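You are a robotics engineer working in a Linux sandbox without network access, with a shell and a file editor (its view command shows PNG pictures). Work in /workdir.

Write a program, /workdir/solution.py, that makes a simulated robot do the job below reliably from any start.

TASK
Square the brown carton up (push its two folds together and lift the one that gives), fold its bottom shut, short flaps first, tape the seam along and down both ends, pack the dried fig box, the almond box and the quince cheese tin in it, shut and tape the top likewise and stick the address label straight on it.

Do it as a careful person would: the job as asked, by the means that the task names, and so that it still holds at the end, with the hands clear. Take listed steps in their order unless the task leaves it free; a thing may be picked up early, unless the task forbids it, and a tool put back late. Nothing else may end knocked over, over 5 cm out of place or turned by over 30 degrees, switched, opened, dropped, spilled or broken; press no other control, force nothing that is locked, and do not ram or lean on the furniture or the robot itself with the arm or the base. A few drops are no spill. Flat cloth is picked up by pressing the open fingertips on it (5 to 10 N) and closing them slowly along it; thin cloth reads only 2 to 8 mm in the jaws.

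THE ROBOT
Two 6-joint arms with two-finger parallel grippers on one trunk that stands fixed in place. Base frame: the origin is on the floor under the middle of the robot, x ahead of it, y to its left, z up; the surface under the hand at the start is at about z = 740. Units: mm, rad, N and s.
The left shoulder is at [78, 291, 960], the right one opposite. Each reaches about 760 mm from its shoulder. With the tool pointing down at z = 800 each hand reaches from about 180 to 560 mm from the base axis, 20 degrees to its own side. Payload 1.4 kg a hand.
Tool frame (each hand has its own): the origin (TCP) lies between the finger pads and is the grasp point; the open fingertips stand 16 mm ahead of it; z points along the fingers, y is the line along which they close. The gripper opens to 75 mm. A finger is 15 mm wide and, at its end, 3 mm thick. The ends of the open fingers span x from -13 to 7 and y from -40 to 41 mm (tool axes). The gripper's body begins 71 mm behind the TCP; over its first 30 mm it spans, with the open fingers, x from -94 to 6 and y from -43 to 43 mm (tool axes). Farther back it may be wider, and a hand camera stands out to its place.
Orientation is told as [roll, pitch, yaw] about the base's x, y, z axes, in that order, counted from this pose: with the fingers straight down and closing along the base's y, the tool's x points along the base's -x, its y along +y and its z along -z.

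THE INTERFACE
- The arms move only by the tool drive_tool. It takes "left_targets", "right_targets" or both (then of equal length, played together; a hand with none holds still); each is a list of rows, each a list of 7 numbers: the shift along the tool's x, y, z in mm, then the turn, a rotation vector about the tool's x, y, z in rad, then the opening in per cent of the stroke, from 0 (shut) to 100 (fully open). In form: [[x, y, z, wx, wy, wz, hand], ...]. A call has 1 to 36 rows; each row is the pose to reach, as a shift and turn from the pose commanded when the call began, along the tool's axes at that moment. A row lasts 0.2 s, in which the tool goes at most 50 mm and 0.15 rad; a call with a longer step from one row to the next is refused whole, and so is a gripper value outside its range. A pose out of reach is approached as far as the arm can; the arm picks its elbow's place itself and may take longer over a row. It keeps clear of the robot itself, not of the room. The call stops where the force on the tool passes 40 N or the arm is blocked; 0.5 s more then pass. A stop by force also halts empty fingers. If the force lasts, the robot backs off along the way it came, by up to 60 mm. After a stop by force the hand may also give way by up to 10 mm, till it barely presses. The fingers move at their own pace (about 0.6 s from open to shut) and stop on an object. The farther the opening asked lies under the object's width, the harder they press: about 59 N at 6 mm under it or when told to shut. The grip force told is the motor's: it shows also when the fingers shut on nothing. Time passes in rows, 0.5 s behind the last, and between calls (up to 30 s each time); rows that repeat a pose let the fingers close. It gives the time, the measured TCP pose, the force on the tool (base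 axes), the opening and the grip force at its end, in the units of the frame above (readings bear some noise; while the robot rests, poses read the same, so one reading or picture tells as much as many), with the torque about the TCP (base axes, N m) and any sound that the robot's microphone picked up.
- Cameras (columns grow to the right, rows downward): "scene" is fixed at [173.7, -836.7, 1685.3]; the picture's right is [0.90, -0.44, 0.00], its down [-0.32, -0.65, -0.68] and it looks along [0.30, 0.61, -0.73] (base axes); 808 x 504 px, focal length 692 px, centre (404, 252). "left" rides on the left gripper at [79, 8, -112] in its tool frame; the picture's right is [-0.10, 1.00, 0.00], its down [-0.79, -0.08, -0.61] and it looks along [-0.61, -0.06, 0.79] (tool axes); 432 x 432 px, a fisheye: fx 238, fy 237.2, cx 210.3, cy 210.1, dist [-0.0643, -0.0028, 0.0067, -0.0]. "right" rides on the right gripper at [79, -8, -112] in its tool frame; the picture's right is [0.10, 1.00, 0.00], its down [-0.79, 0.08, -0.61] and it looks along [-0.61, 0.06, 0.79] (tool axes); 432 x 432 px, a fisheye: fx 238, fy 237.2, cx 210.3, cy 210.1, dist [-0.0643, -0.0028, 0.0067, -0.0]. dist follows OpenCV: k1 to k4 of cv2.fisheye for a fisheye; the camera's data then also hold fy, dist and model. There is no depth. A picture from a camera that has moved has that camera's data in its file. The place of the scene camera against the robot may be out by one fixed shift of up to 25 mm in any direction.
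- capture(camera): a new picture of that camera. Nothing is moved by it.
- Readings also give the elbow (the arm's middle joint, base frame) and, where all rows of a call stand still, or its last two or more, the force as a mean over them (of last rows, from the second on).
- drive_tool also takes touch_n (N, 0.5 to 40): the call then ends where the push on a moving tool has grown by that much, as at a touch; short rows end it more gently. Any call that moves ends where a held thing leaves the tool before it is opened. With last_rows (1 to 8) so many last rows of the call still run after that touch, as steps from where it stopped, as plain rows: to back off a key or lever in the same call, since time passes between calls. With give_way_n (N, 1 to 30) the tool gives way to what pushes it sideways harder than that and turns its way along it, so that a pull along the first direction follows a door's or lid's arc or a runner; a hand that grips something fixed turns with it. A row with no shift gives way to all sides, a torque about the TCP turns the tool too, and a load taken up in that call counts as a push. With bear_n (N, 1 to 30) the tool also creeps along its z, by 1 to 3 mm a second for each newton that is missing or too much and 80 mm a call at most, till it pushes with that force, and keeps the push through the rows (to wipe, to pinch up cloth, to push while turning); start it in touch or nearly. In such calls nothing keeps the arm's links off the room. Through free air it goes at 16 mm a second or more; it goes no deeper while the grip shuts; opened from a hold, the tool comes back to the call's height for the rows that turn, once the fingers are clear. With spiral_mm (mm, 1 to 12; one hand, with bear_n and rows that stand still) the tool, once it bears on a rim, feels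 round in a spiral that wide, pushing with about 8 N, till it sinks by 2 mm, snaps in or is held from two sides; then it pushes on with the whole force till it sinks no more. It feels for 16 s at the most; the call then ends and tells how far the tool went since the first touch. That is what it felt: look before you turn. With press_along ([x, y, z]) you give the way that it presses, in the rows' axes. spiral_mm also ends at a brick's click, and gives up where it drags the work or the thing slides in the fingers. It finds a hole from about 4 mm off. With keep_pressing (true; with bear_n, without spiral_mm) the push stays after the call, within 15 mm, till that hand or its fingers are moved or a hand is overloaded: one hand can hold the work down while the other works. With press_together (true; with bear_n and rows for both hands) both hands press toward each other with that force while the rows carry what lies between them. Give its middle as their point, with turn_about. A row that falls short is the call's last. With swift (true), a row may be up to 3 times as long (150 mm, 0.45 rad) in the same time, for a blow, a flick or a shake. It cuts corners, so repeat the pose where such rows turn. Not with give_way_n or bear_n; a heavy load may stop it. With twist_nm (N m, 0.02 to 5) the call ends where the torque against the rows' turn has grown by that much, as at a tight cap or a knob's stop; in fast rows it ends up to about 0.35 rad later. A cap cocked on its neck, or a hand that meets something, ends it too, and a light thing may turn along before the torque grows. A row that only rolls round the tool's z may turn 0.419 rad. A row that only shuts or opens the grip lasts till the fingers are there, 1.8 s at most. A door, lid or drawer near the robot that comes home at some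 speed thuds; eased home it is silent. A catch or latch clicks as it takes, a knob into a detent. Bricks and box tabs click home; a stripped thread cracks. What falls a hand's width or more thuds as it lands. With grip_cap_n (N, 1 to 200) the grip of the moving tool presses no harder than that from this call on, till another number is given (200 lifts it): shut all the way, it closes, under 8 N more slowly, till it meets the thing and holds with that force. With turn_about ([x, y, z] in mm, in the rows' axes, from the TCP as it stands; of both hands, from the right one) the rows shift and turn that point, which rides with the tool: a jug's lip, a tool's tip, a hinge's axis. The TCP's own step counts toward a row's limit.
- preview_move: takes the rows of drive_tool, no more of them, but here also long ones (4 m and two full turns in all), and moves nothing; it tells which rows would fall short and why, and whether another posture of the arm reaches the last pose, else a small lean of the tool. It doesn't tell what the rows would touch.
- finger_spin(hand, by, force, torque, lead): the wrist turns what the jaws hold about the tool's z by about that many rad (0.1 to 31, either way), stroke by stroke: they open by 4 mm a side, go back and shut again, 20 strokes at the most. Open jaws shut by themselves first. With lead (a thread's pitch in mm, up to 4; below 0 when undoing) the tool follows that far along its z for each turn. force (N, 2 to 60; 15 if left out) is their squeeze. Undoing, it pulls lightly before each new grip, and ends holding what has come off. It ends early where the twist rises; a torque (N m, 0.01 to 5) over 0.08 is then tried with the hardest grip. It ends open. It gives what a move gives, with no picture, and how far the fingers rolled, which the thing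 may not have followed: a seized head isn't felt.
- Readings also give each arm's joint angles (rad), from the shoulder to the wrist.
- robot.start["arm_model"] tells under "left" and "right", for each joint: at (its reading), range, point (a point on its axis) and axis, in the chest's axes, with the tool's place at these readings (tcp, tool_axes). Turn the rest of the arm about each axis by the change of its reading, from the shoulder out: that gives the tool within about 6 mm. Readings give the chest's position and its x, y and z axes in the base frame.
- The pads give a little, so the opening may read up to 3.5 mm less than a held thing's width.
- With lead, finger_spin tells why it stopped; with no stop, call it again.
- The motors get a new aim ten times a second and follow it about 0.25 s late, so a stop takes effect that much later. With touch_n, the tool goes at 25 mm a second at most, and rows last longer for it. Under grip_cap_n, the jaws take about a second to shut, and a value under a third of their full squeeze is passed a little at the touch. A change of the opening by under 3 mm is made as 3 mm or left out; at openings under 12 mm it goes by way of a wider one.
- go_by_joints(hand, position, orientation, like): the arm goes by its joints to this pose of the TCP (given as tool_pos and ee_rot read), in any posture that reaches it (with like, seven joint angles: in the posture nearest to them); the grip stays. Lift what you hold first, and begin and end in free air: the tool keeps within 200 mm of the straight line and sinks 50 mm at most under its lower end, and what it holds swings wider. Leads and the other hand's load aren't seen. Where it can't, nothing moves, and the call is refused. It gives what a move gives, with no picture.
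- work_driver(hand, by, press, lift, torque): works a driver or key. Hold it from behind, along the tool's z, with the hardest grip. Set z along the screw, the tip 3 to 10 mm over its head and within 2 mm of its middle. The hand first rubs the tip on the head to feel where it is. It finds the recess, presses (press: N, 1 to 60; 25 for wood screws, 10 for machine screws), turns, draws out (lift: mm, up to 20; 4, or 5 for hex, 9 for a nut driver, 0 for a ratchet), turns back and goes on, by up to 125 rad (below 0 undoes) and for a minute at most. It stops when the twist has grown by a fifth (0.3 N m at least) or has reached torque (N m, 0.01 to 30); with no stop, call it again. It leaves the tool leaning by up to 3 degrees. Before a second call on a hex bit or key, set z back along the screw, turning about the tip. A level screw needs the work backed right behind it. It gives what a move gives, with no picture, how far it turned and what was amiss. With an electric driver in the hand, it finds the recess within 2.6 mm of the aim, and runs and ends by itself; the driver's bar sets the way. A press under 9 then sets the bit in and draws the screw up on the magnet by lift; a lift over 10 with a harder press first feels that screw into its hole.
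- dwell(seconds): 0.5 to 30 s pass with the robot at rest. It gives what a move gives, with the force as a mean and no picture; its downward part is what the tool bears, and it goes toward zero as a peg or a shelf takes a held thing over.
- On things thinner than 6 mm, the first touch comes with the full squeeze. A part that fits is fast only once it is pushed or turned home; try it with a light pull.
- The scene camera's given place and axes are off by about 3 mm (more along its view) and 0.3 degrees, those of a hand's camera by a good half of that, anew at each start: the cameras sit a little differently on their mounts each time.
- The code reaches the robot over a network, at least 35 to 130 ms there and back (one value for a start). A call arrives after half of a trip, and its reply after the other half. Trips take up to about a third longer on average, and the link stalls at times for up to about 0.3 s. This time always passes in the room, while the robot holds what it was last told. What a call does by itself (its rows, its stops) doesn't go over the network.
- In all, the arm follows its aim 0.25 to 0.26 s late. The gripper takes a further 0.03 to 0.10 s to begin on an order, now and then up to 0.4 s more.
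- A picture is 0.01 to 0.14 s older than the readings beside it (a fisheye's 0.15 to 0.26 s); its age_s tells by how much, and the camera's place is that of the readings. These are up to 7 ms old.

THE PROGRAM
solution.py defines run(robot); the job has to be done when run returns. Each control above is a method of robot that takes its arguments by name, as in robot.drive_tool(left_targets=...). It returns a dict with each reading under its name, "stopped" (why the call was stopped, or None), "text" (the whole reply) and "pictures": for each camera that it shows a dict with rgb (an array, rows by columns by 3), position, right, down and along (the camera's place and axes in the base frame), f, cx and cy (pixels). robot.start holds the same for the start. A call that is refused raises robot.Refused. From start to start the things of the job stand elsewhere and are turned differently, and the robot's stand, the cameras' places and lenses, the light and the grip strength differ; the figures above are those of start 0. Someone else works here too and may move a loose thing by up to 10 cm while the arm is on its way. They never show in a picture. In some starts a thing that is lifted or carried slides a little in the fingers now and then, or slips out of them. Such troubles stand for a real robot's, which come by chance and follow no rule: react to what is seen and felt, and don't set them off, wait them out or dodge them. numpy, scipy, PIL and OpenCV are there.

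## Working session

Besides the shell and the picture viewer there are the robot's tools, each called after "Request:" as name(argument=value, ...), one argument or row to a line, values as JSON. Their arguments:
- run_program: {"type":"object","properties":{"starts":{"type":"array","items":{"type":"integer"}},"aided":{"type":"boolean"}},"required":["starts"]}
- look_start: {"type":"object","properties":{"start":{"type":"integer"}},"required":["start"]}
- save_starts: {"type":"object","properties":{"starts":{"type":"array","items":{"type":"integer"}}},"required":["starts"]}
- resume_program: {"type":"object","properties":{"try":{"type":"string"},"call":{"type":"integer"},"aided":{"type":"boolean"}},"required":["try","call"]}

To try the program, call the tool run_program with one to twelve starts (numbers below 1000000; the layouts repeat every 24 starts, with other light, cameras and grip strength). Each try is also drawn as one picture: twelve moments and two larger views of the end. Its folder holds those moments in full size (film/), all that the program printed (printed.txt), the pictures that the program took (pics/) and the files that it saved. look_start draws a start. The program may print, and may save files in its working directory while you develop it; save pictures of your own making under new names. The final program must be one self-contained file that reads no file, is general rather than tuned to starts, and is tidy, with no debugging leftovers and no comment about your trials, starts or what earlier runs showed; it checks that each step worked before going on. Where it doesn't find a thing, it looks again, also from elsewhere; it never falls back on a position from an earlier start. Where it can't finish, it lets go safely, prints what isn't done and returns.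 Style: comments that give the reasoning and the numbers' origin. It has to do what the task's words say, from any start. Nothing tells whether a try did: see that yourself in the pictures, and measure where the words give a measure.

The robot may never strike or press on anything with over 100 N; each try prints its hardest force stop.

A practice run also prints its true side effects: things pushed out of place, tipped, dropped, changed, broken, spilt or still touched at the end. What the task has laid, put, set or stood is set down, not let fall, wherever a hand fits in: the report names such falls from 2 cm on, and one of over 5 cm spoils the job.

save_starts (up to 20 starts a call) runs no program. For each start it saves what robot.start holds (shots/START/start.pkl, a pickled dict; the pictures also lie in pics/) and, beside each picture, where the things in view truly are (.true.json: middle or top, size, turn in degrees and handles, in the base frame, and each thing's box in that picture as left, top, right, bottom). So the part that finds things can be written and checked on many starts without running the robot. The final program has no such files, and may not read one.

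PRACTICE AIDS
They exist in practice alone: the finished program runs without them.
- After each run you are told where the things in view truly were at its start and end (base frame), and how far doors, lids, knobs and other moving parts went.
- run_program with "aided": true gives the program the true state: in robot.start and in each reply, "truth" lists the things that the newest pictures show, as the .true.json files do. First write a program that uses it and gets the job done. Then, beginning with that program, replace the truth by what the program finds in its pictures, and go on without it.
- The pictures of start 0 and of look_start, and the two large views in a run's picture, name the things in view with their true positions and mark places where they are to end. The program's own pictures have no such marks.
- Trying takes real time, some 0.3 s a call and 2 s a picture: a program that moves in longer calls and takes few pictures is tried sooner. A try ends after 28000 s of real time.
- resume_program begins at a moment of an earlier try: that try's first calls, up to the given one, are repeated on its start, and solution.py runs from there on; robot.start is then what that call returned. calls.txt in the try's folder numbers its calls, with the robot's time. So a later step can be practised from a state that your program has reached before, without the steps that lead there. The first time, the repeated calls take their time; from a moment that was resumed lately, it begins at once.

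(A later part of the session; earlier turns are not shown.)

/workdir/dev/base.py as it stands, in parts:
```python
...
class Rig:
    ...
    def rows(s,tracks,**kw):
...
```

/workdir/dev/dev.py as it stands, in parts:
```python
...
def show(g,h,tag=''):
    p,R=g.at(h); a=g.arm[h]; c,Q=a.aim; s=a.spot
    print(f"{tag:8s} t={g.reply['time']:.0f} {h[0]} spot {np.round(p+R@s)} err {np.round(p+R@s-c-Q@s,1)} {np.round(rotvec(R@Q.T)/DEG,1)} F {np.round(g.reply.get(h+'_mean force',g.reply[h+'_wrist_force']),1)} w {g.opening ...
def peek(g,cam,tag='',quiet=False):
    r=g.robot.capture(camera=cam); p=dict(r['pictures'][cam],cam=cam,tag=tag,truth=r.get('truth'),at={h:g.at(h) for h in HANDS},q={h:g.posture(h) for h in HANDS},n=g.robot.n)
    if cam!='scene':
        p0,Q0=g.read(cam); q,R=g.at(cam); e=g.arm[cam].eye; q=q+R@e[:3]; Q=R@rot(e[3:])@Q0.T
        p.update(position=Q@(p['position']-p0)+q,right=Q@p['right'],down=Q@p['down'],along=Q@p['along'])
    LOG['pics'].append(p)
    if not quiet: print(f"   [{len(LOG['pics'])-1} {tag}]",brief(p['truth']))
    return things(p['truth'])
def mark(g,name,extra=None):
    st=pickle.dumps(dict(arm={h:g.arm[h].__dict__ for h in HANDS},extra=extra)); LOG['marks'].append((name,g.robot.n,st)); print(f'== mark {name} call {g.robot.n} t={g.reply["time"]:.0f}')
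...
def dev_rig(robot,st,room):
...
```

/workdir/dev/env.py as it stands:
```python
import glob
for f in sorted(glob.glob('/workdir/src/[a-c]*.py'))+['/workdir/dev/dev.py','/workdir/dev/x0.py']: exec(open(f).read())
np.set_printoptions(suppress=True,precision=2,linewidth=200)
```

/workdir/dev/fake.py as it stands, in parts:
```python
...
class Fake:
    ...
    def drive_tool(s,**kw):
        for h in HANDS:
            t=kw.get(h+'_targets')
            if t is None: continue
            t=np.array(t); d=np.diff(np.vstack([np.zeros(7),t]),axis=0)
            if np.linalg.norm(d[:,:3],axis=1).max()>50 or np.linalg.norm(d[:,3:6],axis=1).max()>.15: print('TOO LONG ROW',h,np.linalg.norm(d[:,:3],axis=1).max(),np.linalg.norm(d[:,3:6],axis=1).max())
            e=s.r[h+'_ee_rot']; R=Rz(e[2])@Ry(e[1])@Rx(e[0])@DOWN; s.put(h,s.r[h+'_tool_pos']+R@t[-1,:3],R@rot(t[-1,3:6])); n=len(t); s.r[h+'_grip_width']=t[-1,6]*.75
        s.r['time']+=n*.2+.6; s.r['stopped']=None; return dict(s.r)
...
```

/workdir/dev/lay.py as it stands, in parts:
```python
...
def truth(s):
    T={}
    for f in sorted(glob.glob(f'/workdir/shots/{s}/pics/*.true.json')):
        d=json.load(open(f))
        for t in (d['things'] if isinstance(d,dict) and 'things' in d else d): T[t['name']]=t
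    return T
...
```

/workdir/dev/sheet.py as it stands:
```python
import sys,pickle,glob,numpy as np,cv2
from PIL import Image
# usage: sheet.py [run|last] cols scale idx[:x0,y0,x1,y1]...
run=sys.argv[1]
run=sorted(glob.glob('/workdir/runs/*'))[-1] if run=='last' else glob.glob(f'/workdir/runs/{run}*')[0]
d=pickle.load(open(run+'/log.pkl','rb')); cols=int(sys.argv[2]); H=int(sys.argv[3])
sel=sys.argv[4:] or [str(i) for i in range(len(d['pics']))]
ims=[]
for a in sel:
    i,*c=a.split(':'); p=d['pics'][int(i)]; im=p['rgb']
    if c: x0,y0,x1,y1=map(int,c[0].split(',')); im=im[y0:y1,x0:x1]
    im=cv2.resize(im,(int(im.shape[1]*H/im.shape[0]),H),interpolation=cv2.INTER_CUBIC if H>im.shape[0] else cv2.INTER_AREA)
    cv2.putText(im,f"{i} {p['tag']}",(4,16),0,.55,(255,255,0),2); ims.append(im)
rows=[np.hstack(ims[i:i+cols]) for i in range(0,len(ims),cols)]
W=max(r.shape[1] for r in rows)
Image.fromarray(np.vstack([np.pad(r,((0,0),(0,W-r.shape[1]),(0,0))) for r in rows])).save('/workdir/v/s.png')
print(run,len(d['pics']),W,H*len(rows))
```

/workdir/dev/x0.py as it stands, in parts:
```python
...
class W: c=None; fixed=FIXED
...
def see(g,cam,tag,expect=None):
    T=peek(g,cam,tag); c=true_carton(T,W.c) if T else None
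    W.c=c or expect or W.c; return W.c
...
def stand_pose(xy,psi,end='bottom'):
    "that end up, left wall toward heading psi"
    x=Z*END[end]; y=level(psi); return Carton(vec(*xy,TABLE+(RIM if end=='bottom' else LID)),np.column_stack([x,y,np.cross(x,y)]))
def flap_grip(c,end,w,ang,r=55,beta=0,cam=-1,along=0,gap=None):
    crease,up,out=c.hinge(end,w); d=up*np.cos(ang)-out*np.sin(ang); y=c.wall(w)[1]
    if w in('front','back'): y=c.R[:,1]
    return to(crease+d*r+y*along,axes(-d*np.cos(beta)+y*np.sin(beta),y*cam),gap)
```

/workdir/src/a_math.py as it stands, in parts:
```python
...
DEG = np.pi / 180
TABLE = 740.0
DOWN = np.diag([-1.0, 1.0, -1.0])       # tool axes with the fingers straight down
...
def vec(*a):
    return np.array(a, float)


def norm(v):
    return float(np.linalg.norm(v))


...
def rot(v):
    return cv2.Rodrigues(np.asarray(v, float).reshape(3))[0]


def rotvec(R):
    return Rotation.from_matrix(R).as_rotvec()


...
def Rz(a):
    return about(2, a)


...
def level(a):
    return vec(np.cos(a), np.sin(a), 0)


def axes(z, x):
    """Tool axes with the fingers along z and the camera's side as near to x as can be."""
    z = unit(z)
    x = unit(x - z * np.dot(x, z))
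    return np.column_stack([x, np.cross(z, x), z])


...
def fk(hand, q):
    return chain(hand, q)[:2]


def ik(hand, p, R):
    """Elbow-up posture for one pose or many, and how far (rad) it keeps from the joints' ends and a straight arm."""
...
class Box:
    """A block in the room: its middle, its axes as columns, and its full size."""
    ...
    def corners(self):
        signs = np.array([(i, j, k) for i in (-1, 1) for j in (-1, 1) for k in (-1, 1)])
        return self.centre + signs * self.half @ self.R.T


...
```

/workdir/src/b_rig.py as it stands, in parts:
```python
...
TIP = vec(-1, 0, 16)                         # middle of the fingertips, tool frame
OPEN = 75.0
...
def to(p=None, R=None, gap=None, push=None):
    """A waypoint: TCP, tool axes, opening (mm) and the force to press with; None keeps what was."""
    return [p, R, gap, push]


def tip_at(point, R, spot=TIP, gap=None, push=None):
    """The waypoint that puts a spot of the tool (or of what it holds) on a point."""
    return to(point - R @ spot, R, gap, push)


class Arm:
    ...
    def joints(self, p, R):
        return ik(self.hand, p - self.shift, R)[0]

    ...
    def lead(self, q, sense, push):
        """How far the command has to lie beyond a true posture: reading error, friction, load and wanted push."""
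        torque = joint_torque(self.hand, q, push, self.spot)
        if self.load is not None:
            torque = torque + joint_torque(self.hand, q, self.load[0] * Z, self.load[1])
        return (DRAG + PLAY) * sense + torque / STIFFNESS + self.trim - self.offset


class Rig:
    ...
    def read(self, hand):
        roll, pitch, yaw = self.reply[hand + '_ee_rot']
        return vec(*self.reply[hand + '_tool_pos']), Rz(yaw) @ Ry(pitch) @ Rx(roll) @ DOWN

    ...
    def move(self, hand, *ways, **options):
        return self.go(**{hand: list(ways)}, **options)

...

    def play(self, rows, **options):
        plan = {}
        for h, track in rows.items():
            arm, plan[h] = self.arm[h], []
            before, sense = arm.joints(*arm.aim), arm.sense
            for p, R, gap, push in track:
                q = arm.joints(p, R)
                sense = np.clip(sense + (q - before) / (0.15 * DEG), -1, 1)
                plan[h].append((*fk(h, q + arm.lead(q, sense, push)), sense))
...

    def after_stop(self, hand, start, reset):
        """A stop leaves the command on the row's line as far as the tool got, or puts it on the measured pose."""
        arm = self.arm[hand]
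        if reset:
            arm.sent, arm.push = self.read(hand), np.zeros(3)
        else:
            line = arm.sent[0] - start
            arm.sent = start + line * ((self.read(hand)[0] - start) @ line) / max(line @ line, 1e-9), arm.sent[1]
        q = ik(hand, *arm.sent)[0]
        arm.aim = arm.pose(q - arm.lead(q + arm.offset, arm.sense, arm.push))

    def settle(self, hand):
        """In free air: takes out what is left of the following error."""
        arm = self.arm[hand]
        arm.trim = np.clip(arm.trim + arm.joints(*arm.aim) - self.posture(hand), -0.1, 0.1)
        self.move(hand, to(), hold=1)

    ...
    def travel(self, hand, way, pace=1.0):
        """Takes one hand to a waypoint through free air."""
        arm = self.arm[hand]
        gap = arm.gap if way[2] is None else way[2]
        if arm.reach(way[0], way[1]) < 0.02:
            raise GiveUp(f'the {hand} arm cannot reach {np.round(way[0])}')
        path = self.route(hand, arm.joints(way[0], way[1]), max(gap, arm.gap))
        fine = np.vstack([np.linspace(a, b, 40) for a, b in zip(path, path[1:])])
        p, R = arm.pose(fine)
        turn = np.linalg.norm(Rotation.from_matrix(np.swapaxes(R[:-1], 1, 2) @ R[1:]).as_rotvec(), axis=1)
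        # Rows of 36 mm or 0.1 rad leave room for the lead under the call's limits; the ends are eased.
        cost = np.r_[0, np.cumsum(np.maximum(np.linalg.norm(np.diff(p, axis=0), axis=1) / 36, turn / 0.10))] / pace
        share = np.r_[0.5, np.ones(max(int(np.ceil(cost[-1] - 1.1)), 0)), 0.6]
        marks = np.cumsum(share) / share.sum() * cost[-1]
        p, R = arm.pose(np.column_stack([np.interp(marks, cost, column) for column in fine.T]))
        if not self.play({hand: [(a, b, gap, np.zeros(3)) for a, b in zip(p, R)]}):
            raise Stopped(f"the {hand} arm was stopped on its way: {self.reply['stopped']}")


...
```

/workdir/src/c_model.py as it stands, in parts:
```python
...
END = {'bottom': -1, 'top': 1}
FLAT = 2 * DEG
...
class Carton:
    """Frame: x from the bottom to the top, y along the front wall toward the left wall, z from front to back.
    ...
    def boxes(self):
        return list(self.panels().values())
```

```bash
cd /workdir && dev/L 170
```

```text
grip     t=62 r spot [385. -70. 914.] err [0.8 0.4 5.1] [ 0.3 -1.   0.2] F [-1.  -0.5 -2.2] w 2.8
   [0 grip] bB=-11 fB=-0 lB=1 rB=2 bT=0 lT=0 rT=-0 rw=83 c=[492 -52 821] x[ 1.   -0.01 -0.05] y[ 0.01  1.   -0.  ]
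way      t=65 r spot [400. -76. 953.] err [ 2.2 -2.   3.9] [-0.5 -1.1 -0.5] F [ 0.3  0.1 -2.9] w 2.6
   [1 way] bB=-10 fB=-0 lB=1 rB=1 bT=0 lT=0 rT=-0 rw=65 c=[505 -32 857] x[ 0.92 -0.27 -0.28] y[0.31 0.95 0.1 ]
way      t=67 r spot [414. -80. 990.] err [ 2.2 -3.   2.2] [-0.5 -0.6 -0.5] F [-3.2 -4.4 -1.2] w 2.6
   [2 way] bB=-8 fB=-0 lB=1 rB=1 bT=0 fT=3 rT=-0 rw=58 c=[517 -38 887] x[ 0.72 -0.43 -0.55] y[0.58 0.8  0.14]
way      t=69 r spot [ 427.  -86. 1010.] err [ 1.5 -5.1  2.2] [-1.  -0.8 -0.6] F [-4.  -4.2 -2.2] w 2.6
   [3 way] bB=-6 fB=-0 lB=1 rB=1 bT=0 fT=3 rT=-0 rw=54 c=[527 -53 898] x[ 0.44 -0.48 -0.76] y[0.81 0.58 0.1 ]
way      t=72 r spot [ 444.  -89. 1012.] err [ 3.9 -4.4  4.5] [-1.  -1.2 -0.6] F [-6.2 -5.5 -3.1] w 2.6
   [4 way] bB=-6 fB=-0 lB=1 rB=1 bT=0 fT=3 rT=-0 rw=48 c=[543 -70 891] x[ 0.15 -0.43 -0.89] y[0.95 0.32 0.  ]
down     t=74 r spot [ 436.  -98. 1001.] err [ -3.5 -13.3  23.8] [-1.7 -1.4 -0.7] F [1.6 2.3 9.9] w 2.6
   [5 down] bB=2 fB=-0 lB=1 rB=1 bT=0 fT=9 rT=0 rw=43 c=[546 -79 886] x[ 0.11 -0.34 -0.93] y[ 0.95  0.32 -0.  ]
down     t=76 r spot [ 449. -111.  991.] err [ 2.8 -9.   9.8] [-1.4 -1.7 -0.7] F [5.  2.6 4.7] w 2.6
   [6 upright] bB=-2 fB=-0 lB=1 rB=1 bT=0 fT=3 rT=0 rw=38 c=[559 -61 877] x[ 0.03 -0.06 -1.  ] y[0.95 0.33 0.01]
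== mark held call 32 t=76
   [7 free] bB=-1 fB=-0 lB=1 rB=1 bT=0 fT=1 rT=0 rw=62 c=[498 -32 871] x[-0.  0. -1.] y[ 0.94  0.34 -0.  ]
   [8 ] bB=-1 fB=-0 lB=1 rB=1 bT=0 fT=1 lT=-1 rT=0 rw=62 c=[498 -32 871] x[ 0. -0. -1.] y[0.94 0.33 0.  ]
== mark stands call 35 t=78
```

```bash
cd /workdir
cat >> dev/x0.py <<'E'
def lowest(c): return min(b.corners()[:,2].min() for b in c.boxes())
def stand_up(g,c,end,goal,h='right',b=20*DEG,sag=-11*DEG,peeks=True):
    g.arm[h].spot=np.zeros(3)
    w=flap_grip(c,end,'back',sag,beta=b,gap=50); w0=flap_grip(c,end,'back',-3*DEG,beta=b)
    g.travel(h,to(w0[0]-c.R[:,0]*60*-END[end],w[1],50)); g.move(h,to(w0[0]),speed=10); g.move(h,to(w[0],gap=0),hold=4); show(g,h,'grip')
    e=flap_grip(goal,end,'back',sag,beta=b); spin=rotvec(w[1].T@e[1]); ways=[to(w[0]+Z*50)]
    pts=(np.vstack([x.corners() for x in c.boxes()])-w[0])@w[1]
    for t in np.linspace(0,1,9)[1:]:
        R=w[1]@rot(spin*t); p=w[0]+(e[0]-w[0])*t; p[2]=TABLE+30-(pts@R[2]).min(); ways.append(to(p,R))
    for k in range(0,9,3):
        g.move(h,*ways[k:k+3],speed=12,turn=.08,hold=2)
        if peeks: show(g,h,'way'); peek(g,'left' if k<6 else 'right','way')
    g.move(h,to(e[0]),speed=5,hold=1); show(g,h,'down')
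    g.move(h,flap_grip(goal,end,'back',0,beta=b),speed=5,turn=.06,hold=1); show(g,h,'down'); see(g,'right','upright',goal)
E
cat > dev/x2.py <<'E'
def exp(robot,st):
    g=dev_rig(robot,st,room); W.c=Carton(0,0); W.c.__dict__.update(st['extra'])
    g.travel('left',to(vec(330,260,1000),DOWN))
    goal=stand_pose((430,-20),-30*DEG); stand_up(g,W.c,'bottom',goal); mark(g,'held',W.c.__dict__)
    g.move('right',to(gap=40),hold=3); see(g,'right','free',goal); peek(g,'scene'); mark(g,'stands',W.c.__dict__)
E
dev/B dev/x2.py 018 squared
```

```text
== mark held call 9 t=29
== mark stands call 10 t=31resume 018_start6 call 15
```

Request:
resume_program(
  try="018_start6",
  call=15,
  aided=true,
)

```text
start 6: the program ran to its end; ended at 79 s after 16 calls; force stops 0; side effects: parcel back bottom is still touched; picture: runs/025_start6/film.png
truly, at the start (base frame, mm): dried fig box middle [353.0, 113.0, 758.0], turned -84.0 degrees; brown carton inside top [440.0, -55.0, 818.0], turned -90.0 degrees; almond box middle [417.0, 288.0, 757.0], turned -80.0 degrees; quince cheese tin middle [385.0, -385.0, 762.0], turned -90.0 degrees; address label middle [595.0, 200.0, 815.0], turned -90.0 degrees; brown carton back bottom flap middle [396.0, -205.0, 751.0], turned to 0.0 degrees (shut 90.0, open 0.0); brown carton right bottom flap middle [400.0, -235.0, 744.0], turned to -0.0 degrees (shut 90.0, open 0.0); brown carton back wall middle [490.0, -205.0, 751.0], turned to 178.0 degrees (shut 90.0, open 0.0); brown carton front bottom flap middle [396.0, -55.0, 742.0], turned to 0.0 degrees (shut 90.0, open 0.0); brown carton right wall middle [490.0, -235.0, 744.0], turned to 2.0 degrees (shut 90.0, open 0.0); brown carton left bottom flap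 middle [400.0, -25.0, 748.0], turned to 0.0 degrees (shut 90.0, open 0.0); brown carton left wall middle [490.0, -25.0, 748.0], turned to 2.0 degrees (shut 90.0, open 0.0); brown carton back top flap middle [584.0, -205.0, 751.0], turned to 0.0 degrees (shut 90.0, open 0.0); brown carton right top flap middle [580.0, -235.0, 744.0], turned to -0.0 degrees (shut 90.0, open 0.0); label feeder middle [621.0, 200.0, 777.0], turned -90.0 degrees; brown carton front top flap middle [584.0, -55.0, 742.0], turned to 0.0 degrees (shut 90.0, open 0.0)
truly, at the end (base frame, mm): brown carton middle [506.0, 46.0, 890.0], turned 151.0 degrees; dried fig box middle [357.0, 137.0, 758.0], turned -77.0 degrees; brown carton inside top [471.0, -27.0, 934.0], turned 151.0 degrees; almond box middle [417.0, 288.0, 757.0], turned -80.0 degrees; quince cheese tin middle [385.0, -385.0, 762.0], turned -90.0 degrees; address label middle [595.0, 200.0, 815.0], turned -90.0 degrees; brown carton back bottom flap middle [410.0, -80.0, 976.0], turned to 0.1 degrees (shut 90.0, open 0.0); brown carton back wall middle [403.0, -68.0, 883.0], turned to 102.5 degrees (shut 90.0, open 0.0); brown carton right bottom flap middle [369.0, 30.0, 989.0], turned to 0.5 degrees (shut 90.0, open 0.0); brown carton right wall middle [362.0, 41.0, 900.0], turned to 77.5 degrees (shut 90.0, open 0.0); brown carton left bottom flap middle [552.0, -75.0, 962.0], turned to 1.3 degrees (shut 90.0, open 0.0); brown carton front bottom flap middle [512.0, 34.0, 983.0], turned to -0.1 degrees (shut 90.0, open 0.0); brown carton left wall middle [546.0, -64.0, 873.0], turned to 77.5 degrees (shut 90.0, open 0.0); brown carton back top flap middle [396.0, -56.0, 790.0], turned to 0.1 degrees (shut 90.0, open 0.0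); brown carton right top flap middle [356.0, 53.0, 811.0], turned to 0.5 degrees (shut 90.0, open 0.0); brown carton left top flap middle [540.0, -52.0, 784.0], turned to 0.0 degrees (shut 90.0, open 0.0)
truly, parts that move: brown carton back bottom flap turns from 90 (shut) to 0 (open) degrees: 0 at the start, -7.8 to 10.8 on the way, 0.1 at the end; brown carton right bottom flap turns from 90 (shut) to 0 (open) degrees: -0 at the start, -0 to 1.5 on the way, 0.5 at the end; brown carton back wall turns from 90 (shut) to 0 (open) degrees: 178 at the start, 95.3 to 178 on the way, 102.5 at the end; brown carton front bottom flap turns from 90 (shut) to 0 (open) degrees: 0 at the start, -0.1 to 0 on the way, -0.1 at the end; brown carton right wall turns from 90 (shut) to 0 (open) degrees: 2 at the start, 2 to 84.7 on the way, 77.5 at the end; brown carton left bottom flap turns from 90 (shut) to 0 (open) degrees: 0 at the start, 0 to 1.4 on the way, 1.3 at the end; brown carton left wall turns from 90 (shut) to 0 (open) degrees: 2 at the start, 2 to 84.7 on the way, 77.5 at the end; brown carton back top flap turns from 90 (shut) to 0 (open) degrees: 0 at the start, -0.1 to 0.1 on the way, 0.1 at the end
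```

```bash
cd /workdir && dev/L 170; python3 dev/sheet.py last 3 400 2 4 5
```

```text
grip     t=61 r spot [385. -69. 909.] err [1.6 0.8 3.8] [ 0.  -0.8 -0. ] F [-0.5  0.2 -3.3] w 2.6
way      t=65 r spot [ 381.  -77. 1011.] err [-3.3 -0.8 -5.7] [-0.8  1.2  0.6] F [-0.5 -1.4 -4.5] w 2.6
   [0 way] bB=-1 fB=-0 lB=1 rB=1 bT=0 lT=0 rT=-0 rw=84 c=[457 -56 898] x[ 0.85 -0.25 -0.46] y[0.42 0.86 0.3 ]
way      t=69 r spot [ 382.  -88. 1064.] err [-3.1 -1.6 -5.9] [-0.8  1.4  0.2] F [-3.4 -4.2 -4.4] w 2.6
   [1 way] bB=-1 fB=-0 lB=1 rB=1 bT=0 fT=1 rT=-0 rw=84 c=[438 -42 947] x[ 0.43 -0.26 -0.86] y[0.9  0.21 0.39]
way      t=72 r spot [ 383.  -99. 1004.] err [-3.6 -2.9 -6. ] [-0.9  1.6 -0. ] F [3.8 3.2 1.5] w 2.6
   [2 way] bB=-2 fB=-0 lB=1 rB=1 bT=0 lT=0 rT=-0 rw=84 c=[439 -28 900] x[ 0.04  0.12 -0.99] y[ 0.86 -0.5  -0.02]
down     t=75 r spot [380. -99. 983.] err [-5.9 -3.8  2.5] [-0.2  1.5  0. ] F [3.6 2.1 6.5] w 2.6
down     t=76 r spot [387. -86. 988.] err [-4.8  0.2  6.7] [0.8 0.5 0.7] F [-3.  -4.   0.2] w 2.6
   [3 upright] bB=11 fB=-0 lB=1 rB=0 bT=-0 lT=0 rT=-0 rw=79 c=[449 -26 889] x[ 0.08  0.19 -0.98] y[ 0.87 -0.49 -0.03]
== mark held call 28 t=76
   [4 free] bB=0 fB=-0 lB=1 rB=0 bT=0 lT=0 rT=1 rw=78 c=[467 -21 884] x[-0.07  0.13 -0.99] y[ 0.86 -0.49 -0.13]
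   [5 ] bB=0 fB=-0 lB=1 rB=0 bT=0 lT=0 rT=1 rw=78 c=[467 -21 884] x[-0.07  0.13 -0.99] y[ 0.86 -0.49 -0.13]
== mark stands call 31 t=78
/workdir/runs/025_start6 6 1441 400
```

View /workdir/v/s.png

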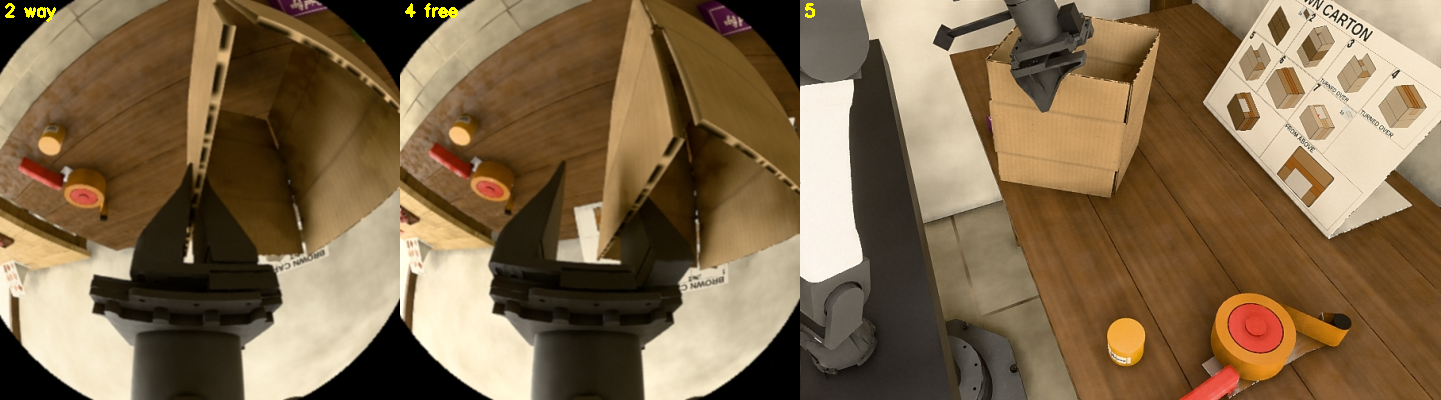

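```bash
cd /workdir
ls v | head -30; grep -l -i gun dev/e*.py; python3 - <<'E'
exec(open('/workdir/dev/lay.py').read().split("if __name__")[0])
for s in range(24):
    T=truth(s)
    if 'red tape gun' in T: print(s,T['red tape gun'])
E
```

```text
all0.png
all1.png
all2.png
all3.png
o.png
rest.png
s.png
s0.png
s0card.png
s0gun.png
dev/e1.py
1 {'name': 'red tape gun', 'centre': [449.0, -354.0, 769.0], 'size': [307.0, 125.0, 58.0], 'yaw': 25.0, 'tilt': 0, 'foot_top_z': [740.0, 798.0], 'handles': [[371.0, -409.0, 769.0]], 'box': [558, 200, 669, 259]}
3 {'name': 'red tape gun', 'centre': [514.0, -507.0, 769.0], 'size': [307.0, 125.0, 58.0], 'yaw': 25.0, 'tilt': 0, 'foot_top_z': [740.0, 798.0], 'handles': [[437.0, -562.0, 769.0]], 'box': [531, 0, 719, 86]}
17 {'name': 'red tape gun', 'centre': [439.0, -463.0, 769.0], 'size': [307.0, 125.0, 58.0], 'yaw': 12.0, 'tilt': 0, 'foot_top_z': [740.0, 798.0], 'handles': [[351.0, -499.0, 769.0]], 'box': [519, 134, 662, 173]}
```

```bash
cd /workdir && ls runs; for r in runs/00[1-5]*; do echo $r $(ls $r/pics | wc -l); done; sed -n 1,40p dev/e1.py | cut -c1-200
```

```text
003_start0
004_start12
005_start20
006_start6
007_start6
008_start6
009_start6
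010_start6
011_start6
012_start6
013_start6
014_start6
015_start6
016_start6
017_start6
018_start6
019_start6
020_start6
021_start6
022_start6
023_start6
024_start6
025_start6
runs/003_start0 12
runs/004_start12 34
runs/005_start20 28
def exp(g):
    h='right'; yaw=10*D
    hd=vec(464,-466,769)+Rz(yaw)@vec(-94,-17,0)
    R=Rz(yaw)@R0
    g.go(right=(hd+vec(120,30,110),Rz(yaw)@Ry(-0.3)@R0),left=(vec(330,300,950),R0)); g.snap(h,'over'); g.show(h)
    g.hand(h,(hd+vec(190,30,90),Rz(yaw)@Ry(-0.3)@R0)); g.snap(h,'over2'); g.show(h)
    g.hand(h,(hd+vec(0,0,110),R)); g.snap(h,'above'); g.show(h)
    g.hand(h,(hd+Rz(yaw)@vec(10,0,0),R),v=20); g.snap(h,'at'); g.show(h)
    g.setgrip(h,0); g.show(h,'shut'); g.snap(h,'shut')
    g.hand(h,(g.cmd[h][0]+vec(0,0,100),R),v=15,hold=3); g.show(h,'up'); g.snap(h,'up'); g.snap('scene','up')
    R2=Rz(90*D)@R0
    g.hand(h,(vec(380,-300,880),R),(vec(380,-150,880),R2),v=25,hold=3); g.show(h,'turned'); g.snap(h,'turned'); g.snap('scene','up')
    for p,Q in [(vec(400,170,900),Rz(-80*D)@R0),(vec(430,150,930),Rz(-80*D)@Ry(10*D)@R0),(vec(470,170,880),Rz(-110*D)@Ry(-15*D)@R0),(vec(330,170,880),Rz(-60*D)@Ry(-15*D)@R0)]:
        g.hand('left',(p+vec(0,0,40),Q)); g.snap('left')
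    g.snap(h,'end')
    for p in g.pics:
        t=things(p).get('red tape gun')
        print(p['tag'],t)
```

View /workdir/v/s0gun.png

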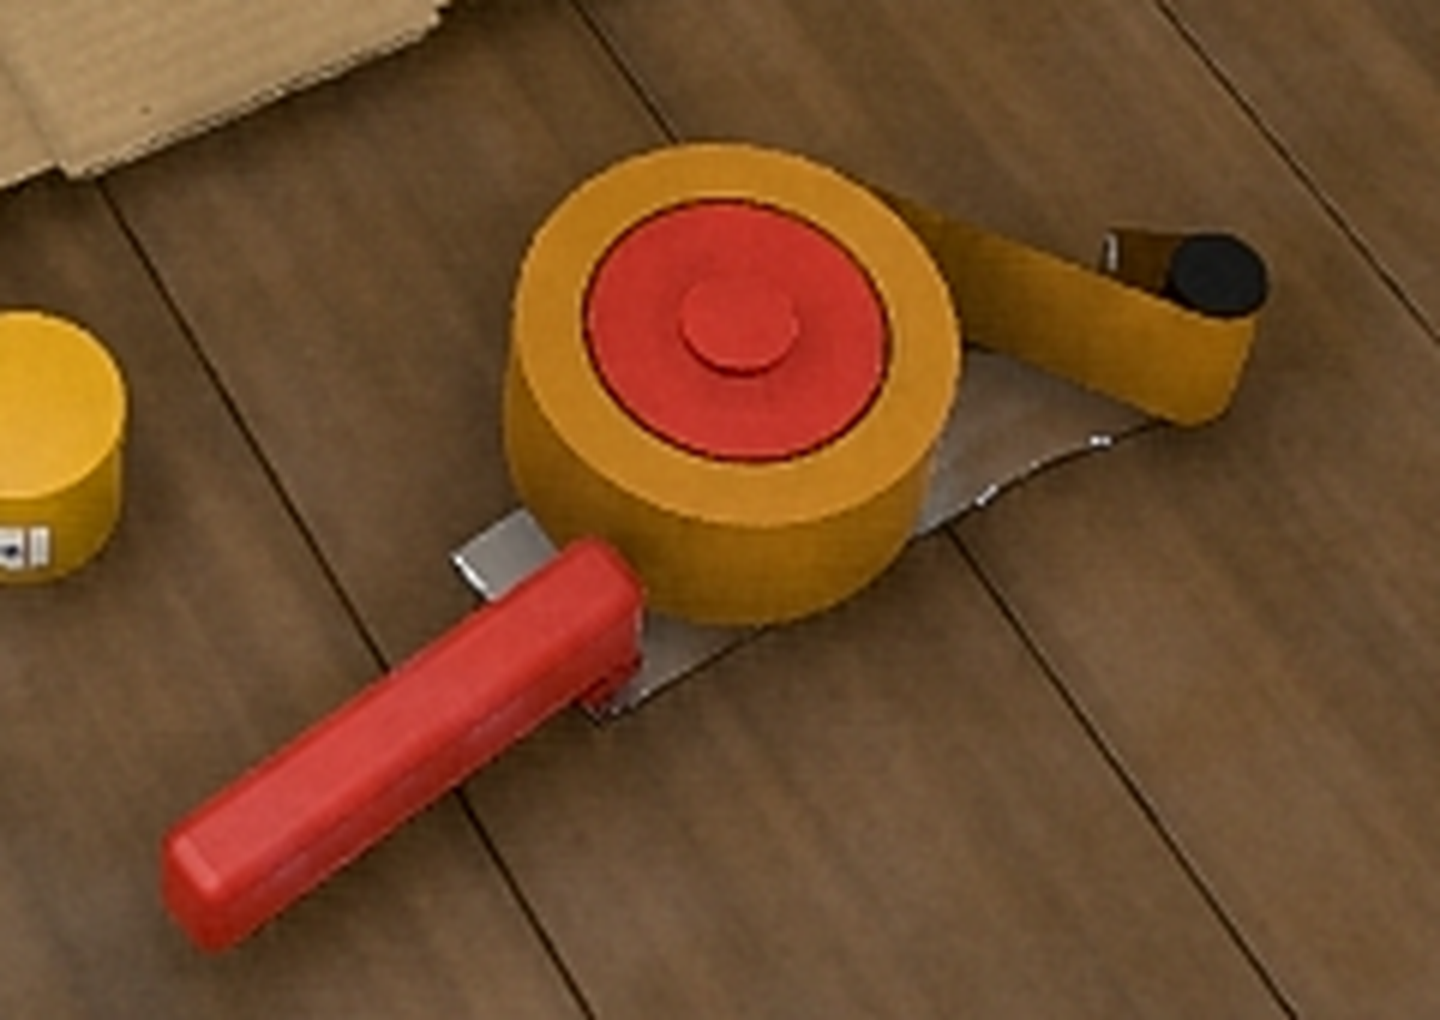

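```bash
cd /workdir && cat > dev/search_tape.py <<'E'
exec(open('dev/env.py').read())
from itertools import product
ROLLER=vec(107,-61,0)
def gunR(T,th):
    d=-Z; u=np.cos(th)*d+np.sin(th)*T; v=np.sin(th)*d-np.cos(th)*T; return np.column_stack([u,v,np.cross(u,v)])
def grip(lam,cam,gu):
    return vec(gu,-25,0),axes(vec(np.sin(lam),0,-np.cos(lam)),cam*vec(-np.cos(lam),0,-np.sin(lam)))
def stations(top):
    a=108.6+12.5
    return [(-a,top-50,(-12,38)),(-a+4,top+8,(-45,38)),(0,top+12.5,(-80,38)),(a-4,top+8,(-90,-30)),(a,top-55,(-130,-52)),(a,top-55,(-30,0))]
def score(h,lam,cam,gu,tau,xy,top):
    gp,gR=grip(lam,cam,gu); T=level(tau); out=[];ths=[]
    for s,z,(lo,hi) in stations(top):
        th=np.linspace(lo,hi,7)*DEG; G=np.array([gunR(T,t) for t in th])
        p=vec(*xy,0)+T*s+Z*z+G@(gp-ROLLER); m=ik(h,p,G@gR)[1]; out.append(m.max()); ths.append(th[m.argmax()]/DEG)
    return min(out),out,ths
if __name__=='__main__':
  for h,cam in (('right',1),('right',-1),('left',1),('left',-1)):
    res=[]
    for lam,tau,x,y in product((-30,0,20,40,55,90),range(0,360,15),(400,470),(-200,-100,0,100)):
        a=score(h,lam*DEG,cam,-90,tau*DEG,(x,y),928); 
        if a[0]<-.1: continue
        b=score(h,lam*DEG,cam,-90,tau*DEG,(x,y),855); res.append((min(a[0],b[0]),lam,tau,x,y,*a[1],*a[2]))
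    print(h,cam,len(res)); seen={}
    for r in sorted(res)[::-1]:
        k=(r[1],r[3])
        if seen.get(k,0)<1: print(np.array(r[:5]),np.array(r[5:11]),np.round(r[11:])); seen[k]=seen.get(k,0)+1
E
time python3 dev/search_tape.py
```

```text
right 1 7
[   0.11   40.    165.    400.   -200.  ] [0.38 0.37 0.32 0.11 0.17 0.28] [-12. -45. -21. -30. -78.   0.]
[  -0.07   40.    165.    470.   -200.  ] [0.23 0.35 0.31 0.14 0.07 0.24] [-12. -45. -60. -30. -52.   0.]
[  -0.08   55.    180.    400.   -100.  ] [ 0.17  0.29  0.22 -0.04 -0.08  0.17] [-12. -45. -21. -30. -78.   0.]
[ -0.09  20.   195.   400.     0.  ] [-0.08  0.24  0.29  0.23  0.13  0.2 ] [-12. -45. -60. -60. -52.  -5.]
[  -0.21   20.    165.    470.   -200.  ] [0.2  0.24 0.32 0.19 0.07 0.17] [-12. -45. -60. -60. -52.   0.]
right -1 131
[  0.75  20.   150.   470.     0.  ] [0.77 1.14 1.15 1.14 0.77 1.12] [-12. -45. -21. -30. -52.  -5.]
[  0.75  20.   165.   400.   100.  ] [0.76 1.2  1.16 1.2  0.83 1.15] [-12. -45. -41. -30. -52. -10.]
[  0.64   0.   135.   470.   100.  ] [0.96 1.15 1.16 0.94 0.79 0.94] [  5. -17.  -1. -30. -52. -15.]
[  0.6   0.  135.  400.  100. ] [0.89 1.12 1.13 0.79 0.65 0.9 ] [ -4.  -4.  -1. -30. -52. -15.]
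[  0.51  40.   165.   400.     0.  ] [0.51 1.16 1.1  0.86 0.54 1.06] [-12. -45. -41. -30. -52. -25.]
[   0.48   40.    150.    470.   -100.  ] [0.48 1.15 1.1  0.87 0.55 1.06] [-12. -45. -41. -30. -52. -30.]
[   0.36   55.    150.    400.   -100.  ] [0.41 0.94 0.65 0.36 0.38 0.61] [-12. -45. -41. -30. -52. -30.]
[   0.29   55.    135.    470.   -200.  ] [0.29 0.96 0.71 0.45 0.4  0.67] [-12. -45. -41. -40. -52. -30.]
[ -0.12 -30.   135.   470.   100.  ] [0.11 0.26 0.43 0.55 0.45 0.09] [ 38.  38. -80. -80. -91. -30.]
[ -0.27 -30.   135.   400.   100.  ] [-0.08  0.17  0.37  0.51  0.42  0.02] [ 38. -45. -80. -80. -91. -30.]
left 1 5
[ -0.03  55.   120.   400.   100.  ] [ 0.15  0.31  0.24  0.   -0.03  0.2 ] [-12. -45. -21. -30. -78.   0.]
[ -0.05  40.   120.   470.   100.  ] [ 0.12  0.23  0.21  0.1  -0.01  0.  ] [-12. -45. -60. -70. -65.   0.]
[ -0.06  40.   105.   400.     0.  ] [ 0.13  0.24  0.21  0.11 -0.01  0.02] [-12. -45. -60. -70. -65.   0.]
[ -0.23  20.   120.   400.   100.  ] [0.19 0.23 0.3  0.18 0.06 0.21] [-12. -45. -60. -30. -52. -10.]
left -1 107
[   0.75    0.     45.    470.   -200.  ] [0.83 0.98 0.98 0.76 0.83 1.02] [-12. -45. -60. -30. -52.  -5.]
[   0.73   20.     60.    400.   -100.  ] [0.86 1.22 1.21 1.08 0.73 1.21] [-12. -45. -41. -30. -52.  -5.]
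[  0.72  20.    75.   470.     0.  ] [0.82 1.15 1.17 1.09 0.72 1.13] [-12. -45. -21. -30. -52.  -5.]
[   0.65    0.     30.    400.   -200.  ] [0.98 1.12 1.11 0.72 0.65 1.01] [ -4. -31.  18. -30. -52. -10.]
[  0.46  40.    90.   470.   100.  ] [0.65 1.21 0.99 0.83 0.46 1.04] [-12. -45. -41. -30. -52. -25.]
[  0.46  40.    75.   400.     0.  ] [0.66 1.22 0.99 0.83 0.46 1.04] [-12. -45. -41. -30. -52. -25.]
[  0.37  55.    90.   400.   100.  ] [0.4  0.94 0.66 0.37 0.38 0.62] [-12. -45. -41. -40. -52. -30.]
[   0.05  -30.     45.    470.   -200.  ] [0.47 0.51 0.57 0.65 0.5  0.23] [ 38.  24. -80. -80. -78. -30.]
[  -0.03  -30.     30.    400.   -200.  ] [0.13 0.31 0.55 0.66 0.57 0.21] [ 38. -45. -80. -70. -78. -30.]
[ -0.05  55.    90.   470.   100.  ] [-0.05  0.92  0.66  0.43  0.41  0.63] [-12. -45. -41. -50. -52. -30.]
real	0m9.399s
user	0m9.482s
sys	0m0.072s
```

```bash
cd /workdir
cat >> dev/x0.py <<'E'
ROLLER=vec(107,-61,0)
GUN_BALLS=np.array([(r*np.cos(a),r*np.sin(a),0,30) for r,n in((28,7),) for a in np.arange(n)*2*np.pi/n]+[(u,-25,0,17) for u in(-70,-100,-125,-150,-175)]+[(u,-50,w,15) for u in(55,80,105) for w in(-14,14)])
def gun_truth(T):
    t=T['red tape gun']; R=Rz(t['yaw']*DEG); return vec(*t['centre'])+R@vec(36.5,8,0),R
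def gun_grip(lam,cam,u,w=-6): return vec(u,-25,w),axes(vec(np.sin(lam),0,-np.cos(lam)),cam*vec(-np.cos(lam),0,-np.sin(lam)))
def gun_way(pose,grip,up=0,gap=None): return to(pose[0]+pose[1]@grip[0]+Z*up,pose[1]@grip[1],gap)
def gun_hold(g,grip):
    a=g.arm['right']; f=lambda p:(p-grip[0])@grip[1]
    a.held=np.c_[f(GUN_BALLS[:,:3]),GUN_BALLS[:,3]]; a.load=(5,f(vec(0,-15,0))); a.spot=f(ROLLER); a.width=22
def drop(g,h):
    a=g.arm[h]; a.held=a.load=a.width=None; a.spot=TIP
def gun_box(pose): return Box(pose[0]+pose[1]@vec(-36.5,-8,0),pose[1],(310,130,58))
def gun_take(g,pose,grip):
    h='right'; g.travel(h,gun_way(pose,grip,70,50)); g.move(h,gun_way(pose,grip),speed=12,hold=1); show(g,h,'at gun'); g.move(h,to(gap=0),hold=4); gun_hold(g,grip); W.fixed[4]=Box((0,0,0),np.eye(3),(1,1,1))
    g.move(h,gun_way(pose,grip,45),speed=10,hold=1); show(g,h,'lifted')
def gun_put(g,pose,grip):
    h='right'; g.travel(h,gun_way(pose,grip,45)); g.move(h,gun_way(pose,grip,2),speed=7); drop(g,h); g.move(h,to(),hold=1); g.move(h,to(gap=50),hold=2); W.fixed[4]=gun_box(pose); g.move(h,gun_way(pose,grip,70),speed=20)
def gunR(T,th):
    u=-np.cos(th)*Z+np.sin(th)*T; v=-np.sin(th)*Z-np.cos(th)*T; return np.column_stack([u,v,np.cross(u,v)])
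def roller_at(point,T,th,grip,push=None):
    G=gunR(T,th); return to(point+G@(grip[0]-ROLLER),G@grip[1],None,push)
E
cat > dev/t1.py <<'E'
def exp(robot,st):
    g=dev_rig(robot,st,room); W.c=Carton(vec(490,-55,818.6),np.eye(3),FLAT); h='right'
    pose=(vec(514,-466,769)+Rz(10*DEG)@vec(36.5,8,0),Rz(10*DEG)); g1=gun_grip(10*DEG,1,-105)
    gun_take(g,pose,g1)
    R=Rz(88*DEG); pose2=(vec(470,-520,769)-R@vec(-105,-25,0),R); gun_put(g,pose2,g1)
    T=peek(g,h,'put',True); print(T.get('red tape gun'),pose2[0])
    if 'red tape gun' in T: pose2=gun_truth(T); print(pose2[0])
    g2=gun_grip(8*DEG,-1,-80); gun_take(g,pose2,g2)
    T=level(150*DEG); p0=vec(560,-200,753+12.5)
    g.travel(h,roller_at(p0+Z*40,T,-10*DEG,g2)); show(g,h,'upright'); g.settle(h); show(g,h,'settled'); print(peek(g,'scene','up',True).get('red tape gun'))
    RL=axes(level(-60*DEG)*.5-Z,-level(-60*DEG)); tip=vec(440,-20,752)
    g.travel('left',tip_at(tip+Z*30,RL,gap=50)); g.move('left',tip_at(tip,RL),speed=5,hold=1); g.move('left',to(push=-15*Z),hold=1); show(g,'left','hold'); print(peek(g,'left','up',True).get('red tape gun'))
    mark(g,'ready',dict(g2=g2))
    g.move(h,roller_at(p0,T,-10*DEG,g2),speed=5,hold=1); show(g,h,'touch'); g.move(h,to(push=-8*Z),hold=2); show(g,h,'press')
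    for s in (30,60,90,120):
        g.move(h,roller_at(p0+T*s,T,-10*DEG,g2),speed=5,hold=1); show(g,h,f'roll{s}'); print('      M',g.reply['right_moment'])
    T_=peek(g,'left','rolled',True); peek(g,'scene','rolled',True); print([v for k,v in T_.items() if 'tape' in k]); mark(g,'rolled',dict(g2=g2))
E
dev/B dev/t1.py
```

```text
   !! t=3 apart 479 reach {'r': 0.6} obst {'r': -32}
   !! t=5 apart 479 reach {'r': 0.77} obst {'r': -30}
TOO LONG ROW right 50.6153446738677 0.12342679876335011
   !! t=8 apart 462 reach {'r': 0.04} obst {'r': 3}
   !! t=12 apart 465 reach {'r': 0.04} obst {'r': -17}
   !! t=14 apart 480 reach {'r': 0.04} obst {'r': 68}
   !! t=15 apart 480 reach {'r': 0.04} obst {'r': 53}
   !! t=16 apart 480 reach {'r': 0.04} obst {'r': -31}
None [ 448.68 -414.19  769.  ]
   !! t=17 apart 480 reach {'r': 0.09} obst {'r': 18}
TOO LONG ROW right 9.665386095207577 6.224270428486561
   !! t=25 apart 488 reach {'r': 0.2} obst {'r': -34}
   !! t=27 apart 489 reach {'r': 0.36} obst {'r': -34}
   !! t=28 apart 462 reach {'r': 0.24} obst {'r': -17}
TOO LONG ROW right 42.146696591026455 0.1728270232707954
None
None
== mark ready call 18 t=45
      M [-0.03, 0.01, 0.05]
      M [-0.03, 0.01, 0.05]
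      M [-0.03, 0.01, 0.05]
      M [-0.03, 0.01, 0.05]
[]
== mark rolled call 24 t=58
```

```bash
cd /workdir && python3 - <<'E'
s=open('src/b_rig.py').read()
a=s.index("    def play(self, rows"); b=s.index("    def after_stop")
s=s[:a]+'''    def commands(self, rows):
        """Each row with the pose to send for it. Where the lead makes a step too long for a row, it is halved."""
        plan = {h: [] for h in rows}
        state = {h: (self.arm[h].joints(*self.arm[h].aim), self.arm[h].sense, ik(h, *self.arm[h].sent)[0])
                 for h in rows}
        for i in range(len(next(iter(rows.values())))):
            new, parts = {}, 1
            for h, (before, sense, sent) in state.items():
                q = self.arm[h].joints(*rows[h][i][:2])
                sense = np.clip(sense + (q - before) / (0.15 * DEG), -1, 1)
                new[h] = q, sense, q + self.arm[h].lead(q, sense, rows[h][i][3])
                (p0, R0), (p1, R1) = fk(h, sent), fk(h, new[h][2])
                parts = max(parts, int(np.ceil(max(norm(p1 - p0) / 47, norm(rotvec(R0.T @ R1)) / 0.125))))
            for h in rows:
                plan[h] += [(*fk(h, q), new[h][1], rows[h][i]) for q in np.linspace(state[h][2], new[h][2], parts + 1)[1:]]
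            state = new
        return plan

    def play(self, rows, **options):
        plan = self.commands(rows)
        while all(plan.values()):
            targets = {}
            for h in plan:
                p0, R0 = self.arm[h].sent
                targets[h] = np.array([[*R0.T @ (p - p0), *rotvec(R0.T @ R), row[2] / OPEN * 100]
                                       for p, R, _, row in plan[h][:36]])
            # A call ends before it has turned by 1.9 rad, where rotation vectors stop adding up well.
            turned = np.max([np.linalg.norm(t[:, 3:6], axis=1) for t in targets.values()], 0)
            count = int(np.argmax(np.r_[turned, 9] > 1.9))
            self.reply = self.robot.drive_tool(**{h + '_targets': t[:count].tolist() for h, t in targets.items()},
                                               **options)
            stopped = self.reply['stopped']
            row = re.search(r'row (\\d+)', stopped or '')
            last = (min(int(row.group(1)), count) if row else count) - 1
            for h in plan:
                arm = self.arm[h]
                start = plan[h][last - 1][0] if last else arm.sent[0]
                p, R, arm.sense, row = plan[h][last]
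                arm.sent, arm.aim, (arm.gap, arm.push) = (p, R), row[:2], row[2:]
                if stopped:
                    self.after_stop(h, start, 'measured one' in stopped)
                plan[h] = plan[h][count:]
            if stopped:
                return False
        return True

'''+s[b:]
s=s.replace("turn / 0.10","turn / 0.11").replace("Rows of 36 mm or 0.1 rad","Rows of 36 mm or 0.11 rad")
open('src/b_rig.py','w').write(s)
s=open('dev/t1.py').read().replace("Rz(88*DEG); pose2=(vec(470,-520,769)","Rz(62*DEG); pose2=(vec(450,-510,769)")
open('dev/t1.py','w').write(s)
E
dev/B dev/t1.py | grep -v obst; dev/B dev/t1.py | grep -o "reach.*obst" | tr '\n' ' '
```

```text
None [ 477.22 -405.55  769.  ]
None
None
== mark ready call 20 t=45
      M [-0.03, 0.01, 0.05]
      M [-0.03, 0.01, 0.05]
      M [-0.03, 0.01, 0.05]
      M [-0.03, 0.01, 0.05]
[]
== mark rolled call 26 t=57
reach {'r': 0.6} obst reach {'r': 0.77} obst reach {'r': 0.5} obst reach {'r': 0.41} obst reach {'r': 0.45} obst reach {'r': 0.59} obst reach {'r': 0.49} obst 
```

Request:
run_program(
  starts=[6],
  aided=true,
)

```text
start 6: the program ran to its end; ended at 61 s after 31 calls; force stops 0; side effects: parcel left bottom is still touched; parcel gun is still touched; picture: runs/026_start6/film.png
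truly, at the start (base frame, mm): dried fig box middle [353.0, 113.0, 758.0], turned -84.0 degrees; brown carton inside top [440.0, -55.0, 818.0], turned -90.0 degrees; almond box middle [417.0, 288.0, 757.0], turned -80.0 degrees; quince cheese tin middle [385.0, -385.0, 762.0], turned -90.0 degrees; address label middle [595.0, 200.0, 815.0], turned -90.0 degrees; brown carton back bottom flap middle [396.0, -205.0, 751.0], turned to 0.0 degrees (shut 90.0, open 0.0); brown carton right bottom flap middle [400.0, -235.0, 744.0], turned to -0.0 degrees (shut 90.0, open 0.0); brown carton back wall middle [490.0, -205.0, 751.0], turned to 178.0 degrees (shut 90.0, open 0.0); brown carton front bottom flap middle [396.0, -55.0, 742.0], turned to 0.0 degrees (shut 90.0, open 0.0); brown carton right wall middle [490.0, -235.0, 744.0], turned to 2.0 degrees (shut 90.0, open 0.0); brown carton left bottom flap middle [400.0, -25.0, 748.0], turned to 0.0 degrees (shut 90.0, open 0.0); brown carton left wall middle [490.0, -25.0, 748.0], turned to 2.0 degrees (shut 90.0, open 0.0); brown carton back top flap middle [584.0, -205.0, 751.0], turned to 0.0 degrees (shut 90.0, open 0.0); brown carton right top flap middle [580.0, -235.0, 744.0], turned to -0.0 degrees (shut 90.0, open 0.0); label feeder middle [621.0, 200.0, 777.0], turned -90.0 degrees; brown carton front top flap middle [584.0, -55.0, 742.0], turned to 0.0 degrees (shut 90.0, open 0.0)
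truly, at the end (base frame, mm): brown carton middle [490.0, -55.0, 742.0], turned -90.0 degrees; dried fig box middle [353.0, 113.0, 758.0], turned -84.0 degrees; brown carton inside top [440.0, -55.0, 818.0], turned -90.0 degrees; almond box middle [417.0, 288.0, 757.0], turned -80.0 degrees; quince cheese tin middle [385.0, -385.0, 762.0], turned -90.0 degrees; address label middle [595.0, 200.0, 815.0], turned -90.0 degrees; brown carton left bottom flap middle [400.0, -25.0, 748.0], turned to 0.3 degrees (shut 90.0, open 0.0); brown carton left wall middle [490.0, -25.0, 748.0], turned to 2.0 degrees (shut 90.0, open 0.0); brown carton front bottom flap middle [396.0, -55.0, 742.0], turned to 0.0 degrees (shut 90.0, open 0.0); red tape gun middle [480.0, -161.0, 913.0], turned -31.0 degrees; brown carton left top flap middle [580.0, -25.0, 748.0], turned to 0.0 degrees (shut 90.0, open 0.0); brown carton front top flap middle [584.0, -55.0, 742.0], turned to 0.0 degrees (shut 90.0, open 0.0); brown carton back bottom flap middle [396.0, -205.0, 751.0], turned to 0.0 degrees (shut 90.0, open 0.0); brown carton back wall middle [490.0, -205.0, 751.0], turned to 178.0 degrees (shut 90.0, open 0.0); brown carton right bottom flap middle [400.0, -235.0, 744.0], turned to -0.0 degrees (shut 90.0, open 0.0); brown carton right wall middle [490.0, -235.0, 744.0], turned to 2.0 degrees (shut 90.0, open 0.0)
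truly, parts that move: brown carton back bottom flap turns from 90 (shut) to 0 (open) degrees: 0 at the start, 0 to 0 on the way, 0 at the end; brown carton right bottom flap turns from 90 (shut) to 0 (open) degrees: -0 at the start, -0 to -0 on the way, -0 at the end; brown carton back wall turns from 90 (shut) to 0 (open) degrees: 178 at the start, 178 to 178 on the way, 178 at the end; brown carton front bottom flap turns from 90 (shut) to 0 (open) degrees: 0 at the start, 0 to 0 on the way, 0 at the end; brown carton right wall turns from 90 (shut) to 0 (open) degrees: 2 at the start, 2 to 2 on the way, 2 at the end; brown carton left bottom flap turns from 90 (shut) to 0 (open) degrees: 0 at the start, 0 to 0.4 on the way, 0.3 at the end; brown carton left wall turns from 90 (shut) to 0 (open) degrees: 2 at the start, 2 to 2 on the way, 2 at the end; brown carton back top flap turns from 90 (shut) to 0 (open) degrees: 0 at the start, 0 to 0.4 on the way, 0.4 at the end
```

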